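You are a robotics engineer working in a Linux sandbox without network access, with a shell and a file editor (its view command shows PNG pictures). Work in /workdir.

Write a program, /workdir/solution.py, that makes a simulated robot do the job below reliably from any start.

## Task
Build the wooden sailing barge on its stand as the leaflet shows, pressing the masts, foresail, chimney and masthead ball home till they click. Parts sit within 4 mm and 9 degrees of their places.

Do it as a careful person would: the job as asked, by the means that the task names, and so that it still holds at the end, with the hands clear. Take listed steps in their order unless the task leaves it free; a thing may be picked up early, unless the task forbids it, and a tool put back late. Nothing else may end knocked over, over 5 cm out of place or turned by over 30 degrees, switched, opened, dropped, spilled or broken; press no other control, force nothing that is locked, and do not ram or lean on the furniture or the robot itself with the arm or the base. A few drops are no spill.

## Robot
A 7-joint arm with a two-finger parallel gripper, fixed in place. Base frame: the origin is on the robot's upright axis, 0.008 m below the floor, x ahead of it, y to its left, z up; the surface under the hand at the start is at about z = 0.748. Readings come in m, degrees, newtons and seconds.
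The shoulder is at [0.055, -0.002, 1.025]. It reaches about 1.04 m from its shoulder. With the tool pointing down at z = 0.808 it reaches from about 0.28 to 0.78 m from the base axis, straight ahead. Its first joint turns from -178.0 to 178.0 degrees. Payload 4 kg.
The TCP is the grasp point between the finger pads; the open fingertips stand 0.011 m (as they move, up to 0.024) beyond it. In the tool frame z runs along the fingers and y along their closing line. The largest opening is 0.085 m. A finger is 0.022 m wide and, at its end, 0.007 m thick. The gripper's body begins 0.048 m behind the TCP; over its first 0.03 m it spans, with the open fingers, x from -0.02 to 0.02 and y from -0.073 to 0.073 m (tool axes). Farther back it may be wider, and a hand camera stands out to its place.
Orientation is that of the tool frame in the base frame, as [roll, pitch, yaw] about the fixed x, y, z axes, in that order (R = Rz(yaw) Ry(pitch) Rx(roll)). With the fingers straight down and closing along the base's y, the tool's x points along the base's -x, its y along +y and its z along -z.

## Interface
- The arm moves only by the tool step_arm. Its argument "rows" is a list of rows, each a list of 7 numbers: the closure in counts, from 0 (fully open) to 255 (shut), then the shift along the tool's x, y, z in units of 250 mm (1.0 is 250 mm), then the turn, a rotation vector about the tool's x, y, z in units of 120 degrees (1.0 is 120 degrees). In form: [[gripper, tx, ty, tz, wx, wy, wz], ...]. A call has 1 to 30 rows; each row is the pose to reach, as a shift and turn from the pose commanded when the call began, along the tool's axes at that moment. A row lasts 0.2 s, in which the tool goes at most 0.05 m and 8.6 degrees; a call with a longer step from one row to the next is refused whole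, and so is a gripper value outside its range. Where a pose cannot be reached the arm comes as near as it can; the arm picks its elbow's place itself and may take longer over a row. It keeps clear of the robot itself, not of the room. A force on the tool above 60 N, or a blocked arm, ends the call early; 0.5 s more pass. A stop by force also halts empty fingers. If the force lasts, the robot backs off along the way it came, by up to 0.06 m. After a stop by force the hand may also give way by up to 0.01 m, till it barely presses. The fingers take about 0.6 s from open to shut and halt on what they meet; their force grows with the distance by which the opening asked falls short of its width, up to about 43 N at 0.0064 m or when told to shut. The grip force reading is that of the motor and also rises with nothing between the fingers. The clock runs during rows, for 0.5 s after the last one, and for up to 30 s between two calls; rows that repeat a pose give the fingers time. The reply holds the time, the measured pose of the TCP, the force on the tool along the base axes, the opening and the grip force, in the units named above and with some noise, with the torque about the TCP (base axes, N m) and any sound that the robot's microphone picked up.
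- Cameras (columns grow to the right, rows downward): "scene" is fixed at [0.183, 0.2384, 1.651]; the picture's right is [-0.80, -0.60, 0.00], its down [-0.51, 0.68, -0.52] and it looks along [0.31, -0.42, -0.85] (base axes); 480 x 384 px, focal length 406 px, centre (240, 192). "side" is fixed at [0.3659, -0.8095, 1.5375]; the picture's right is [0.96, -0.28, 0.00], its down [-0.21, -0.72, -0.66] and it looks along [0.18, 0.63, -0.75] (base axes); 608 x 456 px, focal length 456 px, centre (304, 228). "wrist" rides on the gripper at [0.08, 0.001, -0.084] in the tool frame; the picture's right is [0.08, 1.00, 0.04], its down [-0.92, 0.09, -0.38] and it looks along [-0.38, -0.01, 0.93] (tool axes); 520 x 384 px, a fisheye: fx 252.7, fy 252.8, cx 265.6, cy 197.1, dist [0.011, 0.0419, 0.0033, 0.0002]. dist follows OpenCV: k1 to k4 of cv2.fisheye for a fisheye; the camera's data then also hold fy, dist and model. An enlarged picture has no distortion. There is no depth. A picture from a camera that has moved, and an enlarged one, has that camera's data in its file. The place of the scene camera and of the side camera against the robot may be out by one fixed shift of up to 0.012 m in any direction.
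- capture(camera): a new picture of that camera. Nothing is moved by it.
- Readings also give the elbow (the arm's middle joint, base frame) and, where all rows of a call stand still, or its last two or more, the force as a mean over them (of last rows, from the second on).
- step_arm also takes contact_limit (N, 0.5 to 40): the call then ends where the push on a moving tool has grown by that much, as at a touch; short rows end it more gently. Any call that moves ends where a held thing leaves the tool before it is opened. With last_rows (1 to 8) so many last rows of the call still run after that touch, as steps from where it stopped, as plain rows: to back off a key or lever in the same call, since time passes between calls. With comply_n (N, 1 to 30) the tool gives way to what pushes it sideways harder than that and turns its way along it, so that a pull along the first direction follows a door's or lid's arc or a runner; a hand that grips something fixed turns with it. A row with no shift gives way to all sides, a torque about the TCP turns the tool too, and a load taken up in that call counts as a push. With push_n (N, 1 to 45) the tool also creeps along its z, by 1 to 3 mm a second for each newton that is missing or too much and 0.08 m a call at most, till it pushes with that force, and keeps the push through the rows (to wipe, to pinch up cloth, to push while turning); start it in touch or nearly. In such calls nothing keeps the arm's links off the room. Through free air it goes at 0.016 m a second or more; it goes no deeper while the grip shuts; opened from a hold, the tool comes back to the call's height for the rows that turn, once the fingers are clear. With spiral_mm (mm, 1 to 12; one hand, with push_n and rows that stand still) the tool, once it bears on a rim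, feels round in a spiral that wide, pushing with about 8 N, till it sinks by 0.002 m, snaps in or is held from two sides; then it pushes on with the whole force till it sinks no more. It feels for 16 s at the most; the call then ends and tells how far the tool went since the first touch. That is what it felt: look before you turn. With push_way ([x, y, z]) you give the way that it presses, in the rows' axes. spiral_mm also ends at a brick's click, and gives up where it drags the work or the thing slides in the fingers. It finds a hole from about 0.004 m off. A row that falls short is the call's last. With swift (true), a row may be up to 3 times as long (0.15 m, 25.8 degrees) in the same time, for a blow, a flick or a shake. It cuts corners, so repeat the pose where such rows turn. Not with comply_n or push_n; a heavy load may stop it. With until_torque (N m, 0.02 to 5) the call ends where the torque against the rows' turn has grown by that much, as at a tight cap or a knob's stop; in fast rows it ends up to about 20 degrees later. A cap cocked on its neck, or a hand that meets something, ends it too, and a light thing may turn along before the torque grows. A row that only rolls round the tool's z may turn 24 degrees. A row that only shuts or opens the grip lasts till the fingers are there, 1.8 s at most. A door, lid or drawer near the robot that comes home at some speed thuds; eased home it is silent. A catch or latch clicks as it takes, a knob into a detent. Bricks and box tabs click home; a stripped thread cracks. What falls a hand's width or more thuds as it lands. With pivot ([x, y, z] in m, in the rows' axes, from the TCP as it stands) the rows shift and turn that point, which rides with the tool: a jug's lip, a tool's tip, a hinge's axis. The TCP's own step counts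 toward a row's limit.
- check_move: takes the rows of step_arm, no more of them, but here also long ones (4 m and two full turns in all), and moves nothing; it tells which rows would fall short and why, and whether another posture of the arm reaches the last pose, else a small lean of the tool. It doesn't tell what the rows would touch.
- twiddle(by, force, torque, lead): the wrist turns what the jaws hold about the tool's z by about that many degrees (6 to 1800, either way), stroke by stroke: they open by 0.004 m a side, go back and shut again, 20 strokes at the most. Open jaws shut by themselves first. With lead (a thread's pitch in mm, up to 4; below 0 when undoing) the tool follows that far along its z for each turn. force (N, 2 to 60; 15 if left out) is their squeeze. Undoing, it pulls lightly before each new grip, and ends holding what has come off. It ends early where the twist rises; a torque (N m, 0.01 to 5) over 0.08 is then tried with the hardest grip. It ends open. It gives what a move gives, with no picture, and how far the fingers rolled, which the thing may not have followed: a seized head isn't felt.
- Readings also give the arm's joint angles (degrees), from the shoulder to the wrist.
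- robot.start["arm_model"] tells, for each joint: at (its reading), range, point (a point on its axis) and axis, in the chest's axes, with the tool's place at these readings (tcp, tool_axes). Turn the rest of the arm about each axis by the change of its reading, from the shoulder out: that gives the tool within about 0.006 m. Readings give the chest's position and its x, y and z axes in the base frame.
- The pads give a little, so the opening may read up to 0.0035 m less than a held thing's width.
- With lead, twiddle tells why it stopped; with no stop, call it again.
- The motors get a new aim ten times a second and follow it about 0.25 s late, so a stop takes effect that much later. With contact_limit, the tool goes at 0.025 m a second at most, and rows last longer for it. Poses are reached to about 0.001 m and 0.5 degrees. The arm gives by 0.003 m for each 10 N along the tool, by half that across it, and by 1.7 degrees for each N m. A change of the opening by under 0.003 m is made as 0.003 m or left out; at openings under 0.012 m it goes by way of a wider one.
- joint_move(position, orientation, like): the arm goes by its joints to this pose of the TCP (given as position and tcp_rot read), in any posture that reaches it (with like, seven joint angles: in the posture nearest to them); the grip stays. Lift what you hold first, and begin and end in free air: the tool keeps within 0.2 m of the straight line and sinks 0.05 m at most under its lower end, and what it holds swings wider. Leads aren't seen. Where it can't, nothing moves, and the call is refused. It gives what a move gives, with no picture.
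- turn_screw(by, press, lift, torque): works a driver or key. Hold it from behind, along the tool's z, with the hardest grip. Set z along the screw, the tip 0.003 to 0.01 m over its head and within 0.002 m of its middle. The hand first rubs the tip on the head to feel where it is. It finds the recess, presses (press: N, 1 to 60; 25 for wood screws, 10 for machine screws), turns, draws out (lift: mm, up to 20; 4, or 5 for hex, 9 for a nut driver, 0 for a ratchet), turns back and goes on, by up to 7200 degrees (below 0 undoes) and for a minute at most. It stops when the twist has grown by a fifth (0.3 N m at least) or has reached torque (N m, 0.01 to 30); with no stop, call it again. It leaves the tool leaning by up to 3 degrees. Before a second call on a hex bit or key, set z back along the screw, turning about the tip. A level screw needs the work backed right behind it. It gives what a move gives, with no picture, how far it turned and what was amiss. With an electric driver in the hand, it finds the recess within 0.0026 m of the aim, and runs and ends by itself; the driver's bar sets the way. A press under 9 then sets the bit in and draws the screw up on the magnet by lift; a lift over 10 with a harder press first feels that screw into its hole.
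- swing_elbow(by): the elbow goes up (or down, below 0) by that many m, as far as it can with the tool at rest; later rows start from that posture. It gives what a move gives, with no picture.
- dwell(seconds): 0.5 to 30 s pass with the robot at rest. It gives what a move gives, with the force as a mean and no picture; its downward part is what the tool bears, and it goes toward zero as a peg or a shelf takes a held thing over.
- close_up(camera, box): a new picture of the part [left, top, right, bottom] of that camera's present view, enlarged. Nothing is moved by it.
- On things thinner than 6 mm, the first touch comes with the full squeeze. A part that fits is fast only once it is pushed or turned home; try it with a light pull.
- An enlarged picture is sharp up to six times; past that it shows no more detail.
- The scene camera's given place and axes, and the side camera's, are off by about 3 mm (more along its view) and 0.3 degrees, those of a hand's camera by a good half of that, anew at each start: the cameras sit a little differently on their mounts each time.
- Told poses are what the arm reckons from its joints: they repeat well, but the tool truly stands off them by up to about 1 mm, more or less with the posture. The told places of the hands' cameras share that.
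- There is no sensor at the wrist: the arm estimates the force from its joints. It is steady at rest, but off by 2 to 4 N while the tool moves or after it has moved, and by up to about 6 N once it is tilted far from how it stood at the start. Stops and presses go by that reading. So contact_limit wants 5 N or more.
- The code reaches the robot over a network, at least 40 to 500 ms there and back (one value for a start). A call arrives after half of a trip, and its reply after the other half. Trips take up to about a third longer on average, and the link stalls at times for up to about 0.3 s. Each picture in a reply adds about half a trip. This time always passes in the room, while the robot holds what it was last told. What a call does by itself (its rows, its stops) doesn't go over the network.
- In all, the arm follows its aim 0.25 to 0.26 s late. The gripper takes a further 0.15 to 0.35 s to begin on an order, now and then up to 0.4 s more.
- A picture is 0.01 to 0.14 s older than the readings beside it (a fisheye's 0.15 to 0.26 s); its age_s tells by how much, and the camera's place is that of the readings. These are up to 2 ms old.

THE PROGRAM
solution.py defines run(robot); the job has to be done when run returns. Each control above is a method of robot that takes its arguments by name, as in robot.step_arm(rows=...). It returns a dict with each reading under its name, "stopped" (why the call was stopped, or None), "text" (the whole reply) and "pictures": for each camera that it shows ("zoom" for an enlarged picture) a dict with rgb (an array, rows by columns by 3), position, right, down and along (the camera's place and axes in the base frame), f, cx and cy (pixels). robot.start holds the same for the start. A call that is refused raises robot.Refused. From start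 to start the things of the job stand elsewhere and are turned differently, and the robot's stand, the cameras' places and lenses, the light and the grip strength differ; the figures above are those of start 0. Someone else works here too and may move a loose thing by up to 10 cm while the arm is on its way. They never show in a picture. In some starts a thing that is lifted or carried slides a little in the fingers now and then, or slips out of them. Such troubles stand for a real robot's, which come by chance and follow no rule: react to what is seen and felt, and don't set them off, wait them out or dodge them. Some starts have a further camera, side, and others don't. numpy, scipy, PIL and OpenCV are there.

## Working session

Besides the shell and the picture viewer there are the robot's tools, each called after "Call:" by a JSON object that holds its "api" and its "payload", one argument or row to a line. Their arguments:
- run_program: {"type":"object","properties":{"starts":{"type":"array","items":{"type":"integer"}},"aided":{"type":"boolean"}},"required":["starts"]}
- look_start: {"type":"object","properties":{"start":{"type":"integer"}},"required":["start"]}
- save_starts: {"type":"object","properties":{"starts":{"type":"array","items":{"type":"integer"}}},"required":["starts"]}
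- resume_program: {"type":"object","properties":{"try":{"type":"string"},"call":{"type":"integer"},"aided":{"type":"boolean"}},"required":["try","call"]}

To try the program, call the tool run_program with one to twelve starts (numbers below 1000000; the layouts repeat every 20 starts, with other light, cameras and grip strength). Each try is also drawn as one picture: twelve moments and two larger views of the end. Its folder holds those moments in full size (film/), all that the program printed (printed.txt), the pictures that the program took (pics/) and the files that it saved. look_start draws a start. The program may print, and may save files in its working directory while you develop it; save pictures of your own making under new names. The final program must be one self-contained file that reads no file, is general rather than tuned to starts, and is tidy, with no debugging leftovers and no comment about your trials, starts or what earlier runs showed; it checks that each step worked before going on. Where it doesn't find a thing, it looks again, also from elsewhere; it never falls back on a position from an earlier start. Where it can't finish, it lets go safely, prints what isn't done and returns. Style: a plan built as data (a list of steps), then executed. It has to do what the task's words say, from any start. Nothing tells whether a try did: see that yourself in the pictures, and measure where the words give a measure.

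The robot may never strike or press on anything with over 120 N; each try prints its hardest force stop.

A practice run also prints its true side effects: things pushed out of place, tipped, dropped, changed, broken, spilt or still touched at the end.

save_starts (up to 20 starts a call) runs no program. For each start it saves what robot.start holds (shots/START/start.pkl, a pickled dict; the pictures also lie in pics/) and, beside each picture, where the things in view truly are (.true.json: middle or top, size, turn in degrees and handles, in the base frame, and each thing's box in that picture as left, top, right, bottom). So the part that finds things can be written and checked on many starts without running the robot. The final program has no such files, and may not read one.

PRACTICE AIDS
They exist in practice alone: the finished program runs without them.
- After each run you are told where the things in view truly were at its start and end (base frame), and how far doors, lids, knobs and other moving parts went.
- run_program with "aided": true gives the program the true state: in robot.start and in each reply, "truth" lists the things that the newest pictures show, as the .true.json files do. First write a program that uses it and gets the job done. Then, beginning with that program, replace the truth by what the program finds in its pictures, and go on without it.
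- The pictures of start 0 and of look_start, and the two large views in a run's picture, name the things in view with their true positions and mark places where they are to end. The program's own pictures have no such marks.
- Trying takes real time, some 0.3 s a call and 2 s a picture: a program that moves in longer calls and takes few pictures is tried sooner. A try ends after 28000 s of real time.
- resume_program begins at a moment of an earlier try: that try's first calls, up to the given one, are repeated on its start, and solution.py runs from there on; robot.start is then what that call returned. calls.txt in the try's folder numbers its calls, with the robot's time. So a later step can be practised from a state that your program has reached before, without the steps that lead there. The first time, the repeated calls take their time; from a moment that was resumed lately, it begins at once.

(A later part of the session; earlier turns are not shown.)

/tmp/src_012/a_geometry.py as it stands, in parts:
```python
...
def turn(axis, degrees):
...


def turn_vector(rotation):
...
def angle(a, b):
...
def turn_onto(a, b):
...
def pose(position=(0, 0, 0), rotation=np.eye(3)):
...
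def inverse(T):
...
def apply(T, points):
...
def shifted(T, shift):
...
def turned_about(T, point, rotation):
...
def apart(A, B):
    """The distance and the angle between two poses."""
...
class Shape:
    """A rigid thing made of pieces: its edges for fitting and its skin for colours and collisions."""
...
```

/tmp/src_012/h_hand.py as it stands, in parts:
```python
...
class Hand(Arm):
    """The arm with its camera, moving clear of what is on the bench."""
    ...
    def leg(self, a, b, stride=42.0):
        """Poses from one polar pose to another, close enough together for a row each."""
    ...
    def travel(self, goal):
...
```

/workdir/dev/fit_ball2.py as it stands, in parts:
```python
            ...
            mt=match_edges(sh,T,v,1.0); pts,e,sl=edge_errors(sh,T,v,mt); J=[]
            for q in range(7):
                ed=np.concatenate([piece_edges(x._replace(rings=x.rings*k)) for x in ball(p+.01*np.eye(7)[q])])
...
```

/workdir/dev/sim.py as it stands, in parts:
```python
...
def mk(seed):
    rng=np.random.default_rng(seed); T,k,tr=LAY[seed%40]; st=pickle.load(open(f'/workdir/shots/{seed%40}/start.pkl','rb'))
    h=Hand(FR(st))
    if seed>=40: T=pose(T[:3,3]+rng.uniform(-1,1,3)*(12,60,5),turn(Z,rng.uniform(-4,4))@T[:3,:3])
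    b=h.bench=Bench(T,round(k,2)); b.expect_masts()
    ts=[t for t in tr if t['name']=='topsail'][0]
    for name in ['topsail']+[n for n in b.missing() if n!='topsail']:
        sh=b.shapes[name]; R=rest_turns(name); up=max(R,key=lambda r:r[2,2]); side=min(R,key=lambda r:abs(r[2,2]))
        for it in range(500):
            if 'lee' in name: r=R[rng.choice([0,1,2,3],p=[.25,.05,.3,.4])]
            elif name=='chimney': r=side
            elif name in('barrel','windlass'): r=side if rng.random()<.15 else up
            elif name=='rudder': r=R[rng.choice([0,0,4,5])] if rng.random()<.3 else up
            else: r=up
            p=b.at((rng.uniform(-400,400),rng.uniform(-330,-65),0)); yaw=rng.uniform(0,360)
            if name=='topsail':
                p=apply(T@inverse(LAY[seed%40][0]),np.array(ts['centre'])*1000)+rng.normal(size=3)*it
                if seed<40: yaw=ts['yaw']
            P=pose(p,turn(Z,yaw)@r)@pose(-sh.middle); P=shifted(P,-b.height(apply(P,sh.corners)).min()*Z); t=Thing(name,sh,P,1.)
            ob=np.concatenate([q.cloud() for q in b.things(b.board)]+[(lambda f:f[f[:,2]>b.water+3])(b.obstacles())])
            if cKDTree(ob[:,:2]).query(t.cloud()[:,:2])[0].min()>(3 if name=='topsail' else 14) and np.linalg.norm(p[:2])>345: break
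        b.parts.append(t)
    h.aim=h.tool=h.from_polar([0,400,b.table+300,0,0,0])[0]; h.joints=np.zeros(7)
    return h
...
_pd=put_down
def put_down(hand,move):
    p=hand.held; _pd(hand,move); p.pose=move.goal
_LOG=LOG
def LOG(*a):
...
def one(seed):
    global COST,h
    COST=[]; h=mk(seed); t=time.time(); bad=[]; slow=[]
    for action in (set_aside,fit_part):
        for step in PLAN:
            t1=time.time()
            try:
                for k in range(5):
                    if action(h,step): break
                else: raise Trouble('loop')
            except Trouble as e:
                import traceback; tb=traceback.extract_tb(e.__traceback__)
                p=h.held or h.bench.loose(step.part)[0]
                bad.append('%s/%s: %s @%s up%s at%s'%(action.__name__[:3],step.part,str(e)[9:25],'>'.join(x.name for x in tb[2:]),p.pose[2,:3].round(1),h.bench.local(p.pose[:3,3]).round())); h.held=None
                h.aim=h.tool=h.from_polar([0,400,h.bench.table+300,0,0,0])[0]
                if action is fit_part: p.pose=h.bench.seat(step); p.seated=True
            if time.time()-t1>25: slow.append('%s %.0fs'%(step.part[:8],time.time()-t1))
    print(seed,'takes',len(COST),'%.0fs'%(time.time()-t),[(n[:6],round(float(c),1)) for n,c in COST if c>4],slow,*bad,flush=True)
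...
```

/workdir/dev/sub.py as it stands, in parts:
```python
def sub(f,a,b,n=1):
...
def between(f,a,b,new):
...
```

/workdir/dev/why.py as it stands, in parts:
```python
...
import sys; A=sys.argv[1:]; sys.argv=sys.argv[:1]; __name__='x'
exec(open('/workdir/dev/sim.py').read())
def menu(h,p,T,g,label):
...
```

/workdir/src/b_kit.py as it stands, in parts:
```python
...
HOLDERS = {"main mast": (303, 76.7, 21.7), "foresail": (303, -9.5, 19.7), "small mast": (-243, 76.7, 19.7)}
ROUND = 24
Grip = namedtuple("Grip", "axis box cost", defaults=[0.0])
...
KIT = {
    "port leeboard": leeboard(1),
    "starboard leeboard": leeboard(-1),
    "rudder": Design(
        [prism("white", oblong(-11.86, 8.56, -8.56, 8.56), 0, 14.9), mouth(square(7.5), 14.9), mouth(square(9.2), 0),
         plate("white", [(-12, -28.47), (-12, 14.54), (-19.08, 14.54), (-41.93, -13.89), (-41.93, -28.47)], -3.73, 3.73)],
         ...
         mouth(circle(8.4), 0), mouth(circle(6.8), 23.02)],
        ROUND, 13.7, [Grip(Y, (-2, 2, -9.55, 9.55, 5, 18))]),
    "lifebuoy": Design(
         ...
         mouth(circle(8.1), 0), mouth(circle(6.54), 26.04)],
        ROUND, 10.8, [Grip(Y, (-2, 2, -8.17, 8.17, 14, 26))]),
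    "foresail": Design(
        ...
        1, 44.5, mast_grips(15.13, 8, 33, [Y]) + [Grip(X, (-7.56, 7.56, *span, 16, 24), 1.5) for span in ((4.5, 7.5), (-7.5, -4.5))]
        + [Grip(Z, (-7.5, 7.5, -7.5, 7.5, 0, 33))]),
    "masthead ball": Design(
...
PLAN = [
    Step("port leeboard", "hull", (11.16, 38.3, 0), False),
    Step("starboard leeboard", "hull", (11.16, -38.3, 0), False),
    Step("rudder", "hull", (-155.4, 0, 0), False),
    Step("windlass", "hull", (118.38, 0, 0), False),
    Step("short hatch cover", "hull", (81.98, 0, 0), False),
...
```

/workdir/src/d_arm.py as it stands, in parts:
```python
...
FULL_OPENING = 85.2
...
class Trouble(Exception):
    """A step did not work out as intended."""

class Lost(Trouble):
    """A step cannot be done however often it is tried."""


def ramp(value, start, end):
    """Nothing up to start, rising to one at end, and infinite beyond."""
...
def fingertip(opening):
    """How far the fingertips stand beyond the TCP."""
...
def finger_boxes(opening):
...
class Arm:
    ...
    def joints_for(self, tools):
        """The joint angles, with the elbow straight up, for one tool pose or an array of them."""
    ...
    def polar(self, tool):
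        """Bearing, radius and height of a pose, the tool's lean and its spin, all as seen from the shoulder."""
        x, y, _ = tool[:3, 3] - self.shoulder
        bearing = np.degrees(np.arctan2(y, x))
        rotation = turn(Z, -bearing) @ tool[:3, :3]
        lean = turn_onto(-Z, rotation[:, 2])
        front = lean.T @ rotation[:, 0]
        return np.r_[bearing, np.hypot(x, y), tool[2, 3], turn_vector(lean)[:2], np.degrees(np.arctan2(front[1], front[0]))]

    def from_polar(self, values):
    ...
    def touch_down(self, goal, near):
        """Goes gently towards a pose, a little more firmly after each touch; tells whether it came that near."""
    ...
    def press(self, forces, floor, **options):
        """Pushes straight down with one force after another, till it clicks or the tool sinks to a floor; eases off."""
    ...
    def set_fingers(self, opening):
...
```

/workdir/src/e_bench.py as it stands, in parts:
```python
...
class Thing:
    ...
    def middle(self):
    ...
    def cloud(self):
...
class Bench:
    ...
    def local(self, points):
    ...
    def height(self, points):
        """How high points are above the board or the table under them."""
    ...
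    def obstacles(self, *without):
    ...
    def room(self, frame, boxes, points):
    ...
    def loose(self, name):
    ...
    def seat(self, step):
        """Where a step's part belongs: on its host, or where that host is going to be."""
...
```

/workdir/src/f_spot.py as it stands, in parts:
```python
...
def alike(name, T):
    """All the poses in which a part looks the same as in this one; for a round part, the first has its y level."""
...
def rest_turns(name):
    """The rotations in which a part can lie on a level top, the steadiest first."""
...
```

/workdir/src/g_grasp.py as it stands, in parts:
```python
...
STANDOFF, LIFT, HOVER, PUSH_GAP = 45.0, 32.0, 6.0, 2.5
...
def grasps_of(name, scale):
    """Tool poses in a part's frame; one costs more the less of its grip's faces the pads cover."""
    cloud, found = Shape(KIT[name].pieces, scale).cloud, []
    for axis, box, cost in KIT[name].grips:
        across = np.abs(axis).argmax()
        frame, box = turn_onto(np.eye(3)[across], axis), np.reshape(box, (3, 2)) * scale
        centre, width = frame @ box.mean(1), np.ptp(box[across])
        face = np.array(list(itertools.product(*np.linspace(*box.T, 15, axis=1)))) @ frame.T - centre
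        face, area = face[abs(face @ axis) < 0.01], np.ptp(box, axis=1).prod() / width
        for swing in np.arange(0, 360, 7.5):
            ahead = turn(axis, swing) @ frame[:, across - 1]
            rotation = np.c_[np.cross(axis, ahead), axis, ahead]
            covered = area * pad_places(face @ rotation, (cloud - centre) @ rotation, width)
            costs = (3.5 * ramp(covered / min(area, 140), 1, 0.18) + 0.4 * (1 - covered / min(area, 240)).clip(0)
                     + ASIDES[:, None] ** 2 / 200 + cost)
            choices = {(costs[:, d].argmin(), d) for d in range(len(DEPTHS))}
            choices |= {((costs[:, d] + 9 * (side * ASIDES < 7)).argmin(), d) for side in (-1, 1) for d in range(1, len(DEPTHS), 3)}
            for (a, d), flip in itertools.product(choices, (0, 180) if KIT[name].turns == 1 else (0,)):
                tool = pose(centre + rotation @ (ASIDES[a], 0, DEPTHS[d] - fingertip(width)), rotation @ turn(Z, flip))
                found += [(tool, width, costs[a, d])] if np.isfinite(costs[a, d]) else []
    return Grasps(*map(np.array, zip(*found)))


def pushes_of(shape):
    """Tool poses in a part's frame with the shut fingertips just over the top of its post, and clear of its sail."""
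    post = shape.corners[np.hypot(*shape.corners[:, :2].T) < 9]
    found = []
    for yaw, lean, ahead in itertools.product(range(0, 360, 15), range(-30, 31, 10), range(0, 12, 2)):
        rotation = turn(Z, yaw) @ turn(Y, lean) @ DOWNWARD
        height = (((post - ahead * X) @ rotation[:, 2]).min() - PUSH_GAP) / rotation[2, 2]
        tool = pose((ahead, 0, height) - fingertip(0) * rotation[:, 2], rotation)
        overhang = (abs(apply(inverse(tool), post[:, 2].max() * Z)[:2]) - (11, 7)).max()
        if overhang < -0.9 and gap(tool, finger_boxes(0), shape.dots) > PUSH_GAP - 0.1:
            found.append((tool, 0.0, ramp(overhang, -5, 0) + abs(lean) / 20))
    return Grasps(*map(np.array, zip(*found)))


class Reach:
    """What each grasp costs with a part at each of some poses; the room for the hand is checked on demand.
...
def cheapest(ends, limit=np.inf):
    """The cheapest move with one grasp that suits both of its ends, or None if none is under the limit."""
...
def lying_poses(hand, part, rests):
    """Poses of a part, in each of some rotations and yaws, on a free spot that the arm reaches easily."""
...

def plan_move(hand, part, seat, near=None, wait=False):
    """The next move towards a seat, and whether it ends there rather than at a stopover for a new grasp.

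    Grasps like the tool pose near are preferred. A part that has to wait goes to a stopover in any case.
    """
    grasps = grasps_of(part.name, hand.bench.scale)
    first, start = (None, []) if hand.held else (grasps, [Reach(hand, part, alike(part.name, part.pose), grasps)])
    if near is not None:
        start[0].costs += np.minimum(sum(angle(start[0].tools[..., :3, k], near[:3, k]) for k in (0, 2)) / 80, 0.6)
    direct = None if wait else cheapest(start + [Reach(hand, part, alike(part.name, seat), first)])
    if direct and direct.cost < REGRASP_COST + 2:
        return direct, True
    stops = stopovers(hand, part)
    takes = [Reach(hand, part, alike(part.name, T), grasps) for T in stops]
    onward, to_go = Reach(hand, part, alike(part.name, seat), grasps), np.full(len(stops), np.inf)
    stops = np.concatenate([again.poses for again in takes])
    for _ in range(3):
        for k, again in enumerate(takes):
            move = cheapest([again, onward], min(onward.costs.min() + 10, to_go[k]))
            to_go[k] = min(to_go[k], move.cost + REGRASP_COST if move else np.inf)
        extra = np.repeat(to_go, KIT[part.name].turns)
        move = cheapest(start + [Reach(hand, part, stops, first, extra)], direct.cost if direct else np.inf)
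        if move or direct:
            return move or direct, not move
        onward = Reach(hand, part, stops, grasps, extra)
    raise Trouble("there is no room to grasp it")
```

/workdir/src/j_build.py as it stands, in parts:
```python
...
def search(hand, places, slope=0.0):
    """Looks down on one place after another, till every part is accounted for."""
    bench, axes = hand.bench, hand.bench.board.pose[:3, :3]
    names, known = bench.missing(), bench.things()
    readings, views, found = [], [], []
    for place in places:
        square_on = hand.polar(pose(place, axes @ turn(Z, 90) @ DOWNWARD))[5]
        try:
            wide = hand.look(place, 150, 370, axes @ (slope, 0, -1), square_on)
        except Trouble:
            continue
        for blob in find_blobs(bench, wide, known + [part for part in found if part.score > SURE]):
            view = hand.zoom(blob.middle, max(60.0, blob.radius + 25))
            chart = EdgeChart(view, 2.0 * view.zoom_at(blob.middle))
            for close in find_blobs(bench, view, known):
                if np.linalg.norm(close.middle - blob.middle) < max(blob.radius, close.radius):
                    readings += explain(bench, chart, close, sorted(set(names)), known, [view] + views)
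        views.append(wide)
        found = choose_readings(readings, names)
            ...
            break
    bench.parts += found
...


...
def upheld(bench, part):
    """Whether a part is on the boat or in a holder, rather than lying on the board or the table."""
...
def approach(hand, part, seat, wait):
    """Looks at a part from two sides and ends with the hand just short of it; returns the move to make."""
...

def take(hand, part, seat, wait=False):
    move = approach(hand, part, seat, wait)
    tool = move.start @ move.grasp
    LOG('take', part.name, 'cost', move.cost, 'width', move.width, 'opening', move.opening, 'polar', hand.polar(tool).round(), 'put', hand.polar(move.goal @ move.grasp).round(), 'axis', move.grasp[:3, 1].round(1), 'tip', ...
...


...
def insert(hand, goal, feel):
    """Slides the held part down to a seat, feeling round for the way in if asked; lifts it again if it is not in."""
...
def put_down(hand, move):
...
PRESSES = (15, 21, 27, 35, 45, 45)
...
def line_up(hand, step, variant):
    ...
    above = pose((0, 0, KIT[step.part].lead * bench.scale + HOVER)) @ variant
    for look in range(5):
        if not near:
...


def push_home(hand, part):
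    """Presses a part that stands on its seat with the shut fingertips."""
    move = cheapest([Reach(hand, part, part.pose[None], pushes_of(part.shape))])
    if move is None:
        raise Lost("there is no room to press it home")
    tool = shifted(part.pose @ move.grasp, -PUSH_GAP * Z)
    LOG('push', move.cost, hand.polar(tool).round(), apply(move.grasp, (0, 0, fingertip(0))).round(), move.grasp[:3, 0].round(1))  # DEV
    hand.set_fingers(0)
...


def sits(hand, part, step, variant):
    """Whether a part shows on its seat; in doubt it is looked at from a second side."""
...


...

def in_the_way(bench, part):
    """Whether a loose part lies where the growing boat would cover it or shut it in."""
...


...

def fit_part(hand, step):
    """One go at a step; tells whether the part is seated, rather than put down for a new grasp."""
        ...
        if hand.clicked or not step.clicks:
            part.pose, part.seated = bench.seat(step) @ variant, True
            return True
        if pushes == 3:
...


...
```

```bash
cd /workdir && python3 - <<'E'
import sys; sys.path.insert(0,'dev')
from sub import *
sub('src/b_kit.py','''        + [Grip(Z, (-7.5, 7.5, -7.5, 7.5, 0, 33))]),''','''        + [Grip(Z, (-7.5, 7.5, -7.5, 7.5, 0, 33)), Grip(Y, (-40, -22, -1.82, 1.82, 6, 22), 2.5),
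           Grip(Y, (-58, -40, -1.82, 1.82, 5, 16), 3.0)]),''')
sub('src/b_kit.py','[Grip(Y, (-2, 2, -9.55, 9.55, 5, 18))]','[Grip(Y, (-2, 2, -9.55, 9.55, 5, 18)), Grip(Z, (-7, 7, -6, 6, 0, 23.02), 0.5)]')
sub('src/b_kit.py','[Grip(Y, (-2, 2, -8.17, 8.17, 14, 26))]','[Grip(Y, (-2, 2, -8.17, 8.17, 14, 26)), Grip(Z, (-7, 7, -6, 6, 0, 26.04), 0.5)]')
sub('src/g_grasp.py','for swing in np.arange(0, 360, 7.5):','for swing in [90] if KIT[name].turns == ROUND and across == 2 else np.arange(0, 360, 7.5):')
sub('src/g_grasp.py','''    raise Trouble("there is no room to grasp it")
''','''    move = cheapest(start + [Reach(hand, part, *tipping_poses(hand, part, first))])
    if move is None:
        raise Trouble("there is no room to grasp it")
    return move, False
''')
sub('src/g_grasp.py','''def plan_move''','''def tipping_reach(hand, part, grasps):
    """Slanting poses in which to let go of a part, so that it tips onto another face than it lies on now."""
    up = part.pose[2, :3]
    poses, costs = [], []
    for rest, slant in itertools.product(rest_turns(part.name), (0, 14, 28)):
        if angle(rest[2], up) > 2 * slant + 20:
            poses.append(lying_poses(hand, part, [rest @ turn(np.cross(up, rest[2]), slant)]))
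            costs += [angle(rest[2], Z) / 15 + slant / 10] * len(poses[-1])
    return Reach(hand, part, np.concatenate(poses), grasps, costs) if poses else None


def plan_move''')
sub('src/g_grasp.py','''    move = cheapest(start + [Reach(hand, part, *tipping_poses(hand, part, first))])
''','''    tipping = tipping_reach(hand, part, first)
    move = tipping and cheapest(start + [tipping])
''')
between('src/j_build.py','def in_the_way','def fit_part','''def in_the_way(hand, part, step):
    """Whether a loose part lies where the growing boat would cover it or shut it in."""
    bench = hand.bench
    x, y, _ = bench.local(part.cloud()).T
    if upheld(bench, part) or y.max() < -130:
        return False
    if ((x > -225) & (x < 185) & (y > -62)).any():
        return True
    parts = bench.parts
    earlier = [Thing(s.part, bench.shapes[s.part], bench.seat(s)) for s in PLAN[:PLAN.index(step)]]
    bench.parts = earlier + [other for other in parts if all(other.name != built.name for built in earlier)]
    try:
        return plan_move(hand, part, bench.seat(step))[0].cost > 8
    except Trouble:
        return True
    finally:
        bench.parts = parts


def set_aside(hand, step):
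    """Takes a step's part out of the boat's way, if it lies there."""
    part = next((part for part in hand.bench.loose(step.part) if in_the_way(hand, part, step)), None)
    if part:
        take(hand, part, hand.bench.seat(step), wait=True)
        put_down(hand, plan_move(hand, part, hand.bench.seat(step), wait=True)[0])
    return True


''')
sub('dev/sim.py','p=hand.held; _pd(hand,move); p.pose=move.goal','''p=hand.held; _pd(hand,move); T=move.goal
    if p.name not in HOLDERS:
        ups=np.concatenate([alike(p.name,pose(rotation=rest))[:,2,:3] for rest in rest_turns(p.name)])@T[:3,:3].T
        T=turned_about(T,apply(T,p.shape.middle),turn_onto(ups[ups[:,2].argmax()],Z)); T=shifted(T,-hand.bench.height(apply(T,p.shape.corners)).min()*Z)
        if apart(T,move.goal)[1]>3: COST.append(('TIP',apart(T,move.goal)[1]))
    p.pose=T''')
E
(python3 dev/sim.py 0 19 > /tmp/a.txt & python3 dev/sim.py 20 39 > /tmp/b.txt; wait); cat /tmp/a.txt /tmp/b.txt | grep -E 'TIP|@|tops|s.\]'
```

```text
Still running in the background as job /tmp/bash_jobs.1000/dee8fab4115b (pid 3940).
```

```bash
cat /tmp/bash_jobs.1000/dee8fab4115b/std*
```

```text
0 takes 23 35s [('barrel', 5.4), ('topsai', 7.2), ('barrel', 4.6), ('chimne', 5.8)] []
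1 takes 19 15s [('topsai', 5.5)] []
2 takes 22 40s [('port l', 6.3), ('TIP', 28.0), ('starbo', 10.7), ('barrel', 5.2)] []
7 takes 18 16s [('port l', 10.8), ('port l', 4.9)] [] fit/chimney: no room to grasp @take>approach>approach>plan_move up[0.7 0.7 0.1] at[ 137. -224.  -52.]
8 takes 21 20s [('topsai', 5.8), ('port l', 5.0), ('chimne', 5.2)] []
11 takes 24 59s [('port l', 13.9), ('starbo', 10.5), ('barrel', 4.6), ('barrel', 4.3), ('topsai', 6.0), ('port l', 9.1), ('barrel', 5.0)] []
13 takes 24 27s [('topsai', 5.6), ('port l', 7.0), ('starbo', 14.2), ('TIP', 14.0), ('starbo', 5.4), ('TIP', 28.0)] []
14 takes 19 15s [('topsai', 5.8)] []
15 takes 21 18s [('starbo', 5.7), ('TIP', 28.0)] []
17 takes 20 15s [('rudder', 10.5), ('TIP', 28.0)] []
19 takes 23 26s [('barrel', 7.3), ('topsai', 4.3), ('port l', 12.5), ('port l', 7.5), ('starbo', 9.8), ('barrel', 4.8)] []
20 takes 24 32s [('port l', 8.9), ('topsai', 7.3), ('port l', 5.8), ('rudder', 7.8), ('TIP', 28.0), ('windla', 5.8), ('barrel', 8.4), ('barrel', 5.8)] []
21 takes 20 21s [('port l', 13.4), ('topsai', 5.6), ('port l', 10.6), ('barrel', 4.4)] []
25 takes 21 26s [('rudder', 8.5), ('TIP', 28.0), ('barrel', 5.1)] []
28 takes 20 22s [('port l', 10.5), ('starbo', 6.8), ('barrel', 4.6), ('topsai', 6.4)] []
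31 takes 21 27s [('topsai', 6.0), ('starbo', 7.3), ('rudder', 7.8), ('TIP', 28.0)] [] set/port leeboard: no room to grasp @take>approach>approach>plan_move up[ 0.3  1.  -0. ] at[ 368. -121.  -48.] fit/port leeboard: no room to grasp @take>approach>approach>plan_move up[ 0.3  1.  -0. ] at[ 368. -121.  -48.]
32 takes 23 47s [('rudder', 8.6), ('TIP', 14.0), ('starbo', 7.8), ('barrel', 6.5), ('barrel', 4.5)] []
33 takes 26 39s [('topsai', 7.5), ('port l', 5.4), ('starbo', 12.9), ('starbo', 10.1), ('rudder', 8.5), ('TIP', 14.0), ('barrel', 6.9)] []
34 takes 22 30s [('starbo', 9.0), ('topsai', 5.9), ('port l', 5.0), ('barrel', 4.6)] []
35 takes 22 24s [('port l', 5.4), ('TIP', 28.0), ('starbo', 7.9), ('chimne', 4.2)] []
36 takes 20 26s [('starbo', 8.5), ('port l', 9.8), ('port l', 4.8), ('starbo', 8.5)] [] set/starboard leeboard: no clear way for @put_down>put_down>travel up[ 0.3 -1.  -0. ] at[ -74. -126.   -6.] fit/starboard leeboard: no clear way for @put_down>put_down>travel up[ 0.3 -1.  -0. ] at[ -74. -126.   26.]
39 takes 22 29s [('port l', 13.2), ('topsai', 4.4), ('port l', 8.6), ('starbo', 8.2), ('barrel', 5.5)] []
```

```bash
cd /workdir && cat > /tmp/w.py <<'E'
import sys; __name__='x'
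exec(open('/workdir/dev/sim.py').read())
_r=Hand.route
def route(s,goal):
    p=_r(s,goal)
    if p is None and s.held:
        pts=s.bench.obstacles(s.held); a,b=s.polar(s.aim),s.polar(goal); print(a.round(),b.round(),s.room(s.aim,pts),s.room(goal,pts),s.joints_for(s.aim).round(),s.joints_for(goal).round())
        for T in s.leg(a,b,80): print(s.joints_for(T).round(),s.room(T,pts))
        sys.exit()
    return p
Hand.route=route
one(36)
E
python3 /tmp/w.py
```

```text
[  5. 454. 808.  -6.  -3.  10.] [   5.  469.  812.  -31.  -12. -160.] 15.0 15.0 [  9.  36.   0. 106.  10.  35.  -3.] [ 26.  41.   0. 108.  52.  44. 136.]
[  9.  36.   0. 106.  10.  35.  -3.] 15.0
[ 10.  36.   0. 107.  14.  35. -20.] 15.0
[ 11.  36.   0. 107.  18.  35. -38.] 15.0
[ 13.  36.   0. 107.  22.  35. -56.] 15.0
[ 14.  36.   0. 108.  26.  35. -73.] 15.0
[ 16.  37.   0. 108.  29.  35. -91.] 15.0
[  17.   37.    0.  108.   33.   36. -108.] 15.0
[  18.   37.    0.  108.   36.   37. -125.] 15.0
[  20.   38.    0.  108.   39.   37. -142.] 15.0
[  21.   38.    0.  109.   42.   38. -159.] 15.0
[  22.   39.    0.  109.   45.   40. -176.] 15.0
[ 23.  40.   0. 109.  48.  41. 168.] 15.0
[ 25.  40.   0. 108.  50.  42. 152.] 15.0
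[ 26.  41.   0. 108.  52.  44. 136.] 15.0
```

```bash
cd /workdir && python3 - <<'E'
import sys; sys.path.insert(0,'dev')
from sub import *
sub('src/d_arm.py','''        return np.r_[bearing, np.hypot(x, y), tool[2, 3], turn_vector(lean)[:2], np.degrees(np.arctan2(front[1], front[0]))]
''','''        spin = np.degrees(np.arctan2(front[1], front[0]))
        spin += 360 * np.round((self.joints_for(tool)[6] - spin) / 360)
        return np.r_[bearing, np.hypot(x, y), tool[2, 3], turn_vector(lean)[:2], spin]
''')
sub('src/d_arm.py','''class Lost(Trouble):''','''class Cramped(Trouble):
    """No grasp has room."""


class Lost(Trouble):''')
sub('src/g_grasp.py','raise Trouble("there is no room to grasp it")','raise Cramped("there is no room to grasp it")')
between('src/g_grasp.py','def pushes_of','    found = []\n    for yaw, lean','''def pushes_of(shape, frame=np.eye(4)):
    """Tool poses in a part's frame with the shut fingertips just over its top, where another frame's z leaves it."""
    dots = apply(inverse(frame), shape.dots)
    post = dots[np.hypot(*dots[:, :2].T) < 5.5]
''')
sub('src/g_grasp.py','finger_boxes(0), shape.dots)','finger_boxes(0), dots)')
sub('src/g_grasp.py','found.append((tool, 0.0,','found.append((frame @ tool, 0.0,')
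sub('src/g_grasp.py','dots = apply(inverse(frame), shape.dots)','dots = apply(inverse(frame), np.concatenate([shape.corners, shape.skin]))')
between('src/j_build.py','def push_home','def sits','''def push_home(hand, part):
    hand.press(PRESSES, touch_top(hand, part, np.eye(4)) - 5)
    hand.move(shifted(hand.aim, 4 * HOVER * Z), 8)
    hand.set_fingers(FULL_OPENING)


''')
sub('src/j_build.py','''def take(hand, part, seat, wait=False):
    move = approach(hand, part, seat, wait)
''','''def touch_top(hand, part, frame):
    """Sets the shut fingertips on a part, along an upright frame in it; returns the tool's height that fits."""
    move = cheapest([Reach(hand, part, part.pose[None], pushes_of(part.shape, frame))])
    if move is None:
        raise Trouble("there is no room for the fingers over it")
    tool = shifted(part.pose @ move.grasp, -PUSH_GAP * Z)
    LOG('push', move.cost, hand.polar(tool).round(), apply(move.grasp, (0, 0, fingertip(0))).round(), move.grasp[:3, 0].round(1))  # DEV
    hand.set_fingers(0)
    hand.travel(shifted(tool, 3 * HOVER * Z))
    hand.touch_down(shifted(tool, -2 * Z), 8.0)
    return tool[2, 3]


def draw_out(hand, part):
    """Draws a lying part a little towards open ground, with the fingertips on its top."""
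    bench, cloud = hand.bench, part.cloud()
    obstacles = bench.obstacles(part)
    walls = cKDTree(obstacles[obstacles[:, 2] > cloud[:, 2].min() + 4, :2])
    way = max((turn(Z, yaw) @ X for yaw in range(0, 360, 15)),
              key=lambda way: sum(min(walls.query(cloud[:, :2] + far * way[:2])[0].min(), 40) for far in (10, 20, 30))
              - abs(np.linalg.norm((part.middle() + 30 * way - hand.shoulder)[:2]) - 500) / 2)
    top = cloud[(cloud[:, 2] - 0.5 * np.linalg.norm(cloud[:, :2] - cloud[:, :2].mean(0), axis=1)).argmax()]
    hand.press([6], touch_top(hand, part, inverse(part.pose) @ pose(top)) - 5)
    hand.move(shifted(hand.aim, 30 * way), 4, contact_limit=10)
    hand.move(shifted(hand.aim, LIFT * Z), 8)
    part.pose = shifted(part.pose, 25 * way)


def take(hand, part, seat, wait=False):
    try:
        move = approach(hand, part, seat, wait)
    except Cramped:
        if not upheld(hand.bench, part):
            draw_out(hand, part)
        raise
''')
sub('dev/sim.py','''                    if action(h,step): break
''','''                    try:
                        if action(h,step): break
                    except Cramped:
                        COST.append(('DRAG'+step.part,99))
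                        if h.held or k>2: raise
''')
sub('dev/sim.py','range(5):','range(7):')
E
python3 - <<'E'
exec(open('/workdir/dev/lib.py').read())
for n in ('foresail','small mast','main mast','chimney','masthead ball'):
    t=time.time(); g=pushes_of(Shape(KIT[n].pieces)); print(n,len(g.costs),time.time()-t)
    for k in np.argsort(g.costs)[:1 if n!='foresail' else 20:4]: print(g.costs[k].round(2),apply(g.tools[k],(0,0,fingertip(0))),g.tools[k][:3,0],g.tools[k][:3,2])
E
(for s in 7 31; do python3 dev/sim.py $s $s; done > /tmp/a.txt & python3 dev/sim.py 36 36 > /tmp/b.txt; wait); cat /tmp/a.txt /tmp/b.txt; ./build.sh dev
```

```text
foresail 266 0.3841869831085205
0.12 [ 8.    0.   47.04] [-0.97  0.26  0.  ] [ 0.  0. -1.]
0.16 [ 8.    0.   47.04] [-1.  0.  0.] [ 0.  0. -1.]
0.36 [10.    0.   47.04] [-0.87 -0.5   0.  ] [-0.  0. -1.]
0.5 [ 6.    0.   46.16] [-0.98  0.    0.17] [-0.17  0.   -0.98]
0.54 [10.    0.   47.04] [-0.97 -0.26  0.  ] [-0.  0. -1.]
small mast 804 0.23960161209106445
0.0 [  6.    0.  102.5] [ 0.97 -0.26  0.  ] [-0. -0. -1.]
main mast 808 0.29052066802978516
0.0 [  6.    0.  174.5] [ 0.97 -0.26  0.  ] [-0. -0. -1.]
chimney 182 0.18989872932434082
0.0 [ 2.    0.   28.54] [1. 0. 0.] [ 0. -0. -1.]
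masthead ball 804 0.19430232048034668
0.0 [ 6.   0.  21.3] [ 0.97 -0.26  0.  ] [-0. -0. -1.]
7 takes 20 19s [('port l', 10.8), ('port l', 4.9), ('DRAGch', 99.0)] []
36 takes 20 19s [('starbo', 8.5), ('port l', 9.8), ('port l', 4.8)] []
1912 solution.pyTraceback (most recent call last):
  File "/workdir/src/j_build.py", line 131, in take
    move = approach(hand, part, seat, wait)
  File "/workdir/dev/sim.py", line 45, in approach
    m=_ap(hand,*a); hand.want=m.width; COST.append((a[0].name,m.cost)); return m
  File "/workdir/src/j_build.py", line 89, in approach
    move, _ = plan_move(hand, part, seat, wait=wait)
              ~~~~~~~~~^^^^^^^^^^^^^^^^^^^^^^^^^^^^^
  File "/workdir/src/g_grasp.py", line 188, in plan_move
    raise Cramped("there is no room to grasp it")
Cramped: there is no room to grasp it

During handling of the above exception, another exception occurred:

Traceback (most recent call last):
  File "/workdir/dev/sim.py", line 80, in <module>
    for seed in range(int(sys.argv[1]),int(sys.argv[2])+1): one(seed)
                                                            ~~~^^^^^^
  File "/workdir/dev/sim.py", line 66, in one
    if action(h,step): break
       ~~~~~~^^^^^^^^
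  File "/workdir/src/j_build.py", line 329, in set_aside
    take(hand, part, hand.bench.seat(step), wait=True)
    ~~~~^^^^^^^^^^^^^^^^^^^^^^^^^^^^^^^^^^^^^^^^^^^^^^
  File "/workdir/src/j_build.py", line 134, in take
    draw_out(hand, part)
    ~~~~~~~~^^^^^^^^^^^^
  File "/workdir/src/j_build.py", line 123, in draw_out
    hand.press([6], touch_top(hand, part, inverse(part.pose) @ pose(top)) - 5)
                    ~~~~~~~~~^^^^^^^^^^^^^^^^^^^^^^^^^^^^^^^^^^^^^^^^^^^^
  File "/workdir/src/j_build.py", line 108, in touch_top
    hand.set_fingers(0)
    ~~~~~~~~~~~~~~~~^^^
  File "/workdir/src/d_arm.py", line 163, in set_fingers
    self.follow([self.aim])
    ~~~~~~~~~~~^^^^^^^^^^^^
  File "/workdir/src/h_hand.py", line 16, in follow
    arrived, part = super().follow(poses, **options), self.held
                    ~~~~~~~~~~~~~~^^^^^^^^^^^^^^^^^^
  File "/workdir/dev/sim.py", line 33, in _follow
    if s.closure==255: s.opening=max(0,s.want-0.4)
                                       ^^^^^^
AttributeError: 'Hand' object has no attribute 'want'
```

```bash
cd /workdir && python3 - <<'E'
import sys; sys.path.insert(0,'dev')
from sub import *
between('src/g_grasp.py','    dots = apply(inverse(frame), np.conc','    found = []\n    for yaw, lean','''    corners, skin = apply(inverse(frame), shape.corners), apply(inverse(frame), shape.skin)
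    post = np.concatenate([corners[np.hypot(*corners[:, :2].T) < 9], skin[np.hypot(*skin[:, :2].T) < 4]])
''')
sub('src/g_grasp.py','finger_boxes(0), dots)','finger_boxes(0), skin)')
sub('src/g_grasp.py','ramp(overhang, -5, 0) + abs(lean) / 20','ramp(overhang, -5, 0) + (ahead + abs(lean)) / 20')
sub('src/j_build.py','''            part.pose, part.seated = bench.seat(step) @ variant, True
''','''            part.pose, part.seated, hand.clicked = bench.seat(step) @ variant, True, False
''')
sub('dev/sim.py','h.joints=np.zeros(7)','h.joints=np.zeros(7); h.want=0')
E
python3 dev/sim.py 31 31; ./build.sh dev; rm -rf runs/00[2-7]* runs/009* runs/010*
```

```text
31 takes 21 29s [('topsai', 6.0), ('starbo', 7.3), ('rudder', 7.8), ('TIP', 28.0)] [] set/port leeboard: no room for the  @take>draw_out>touch_top up[ 0.3  1.  -0. ] at[ 368. -121.  -48.] fit/port leeboard: no room for the  @take>draw_out>touch_top up[ 0.3  1.  -0. ] at[ 368. -121.  -48.]
1912 solution.py
```

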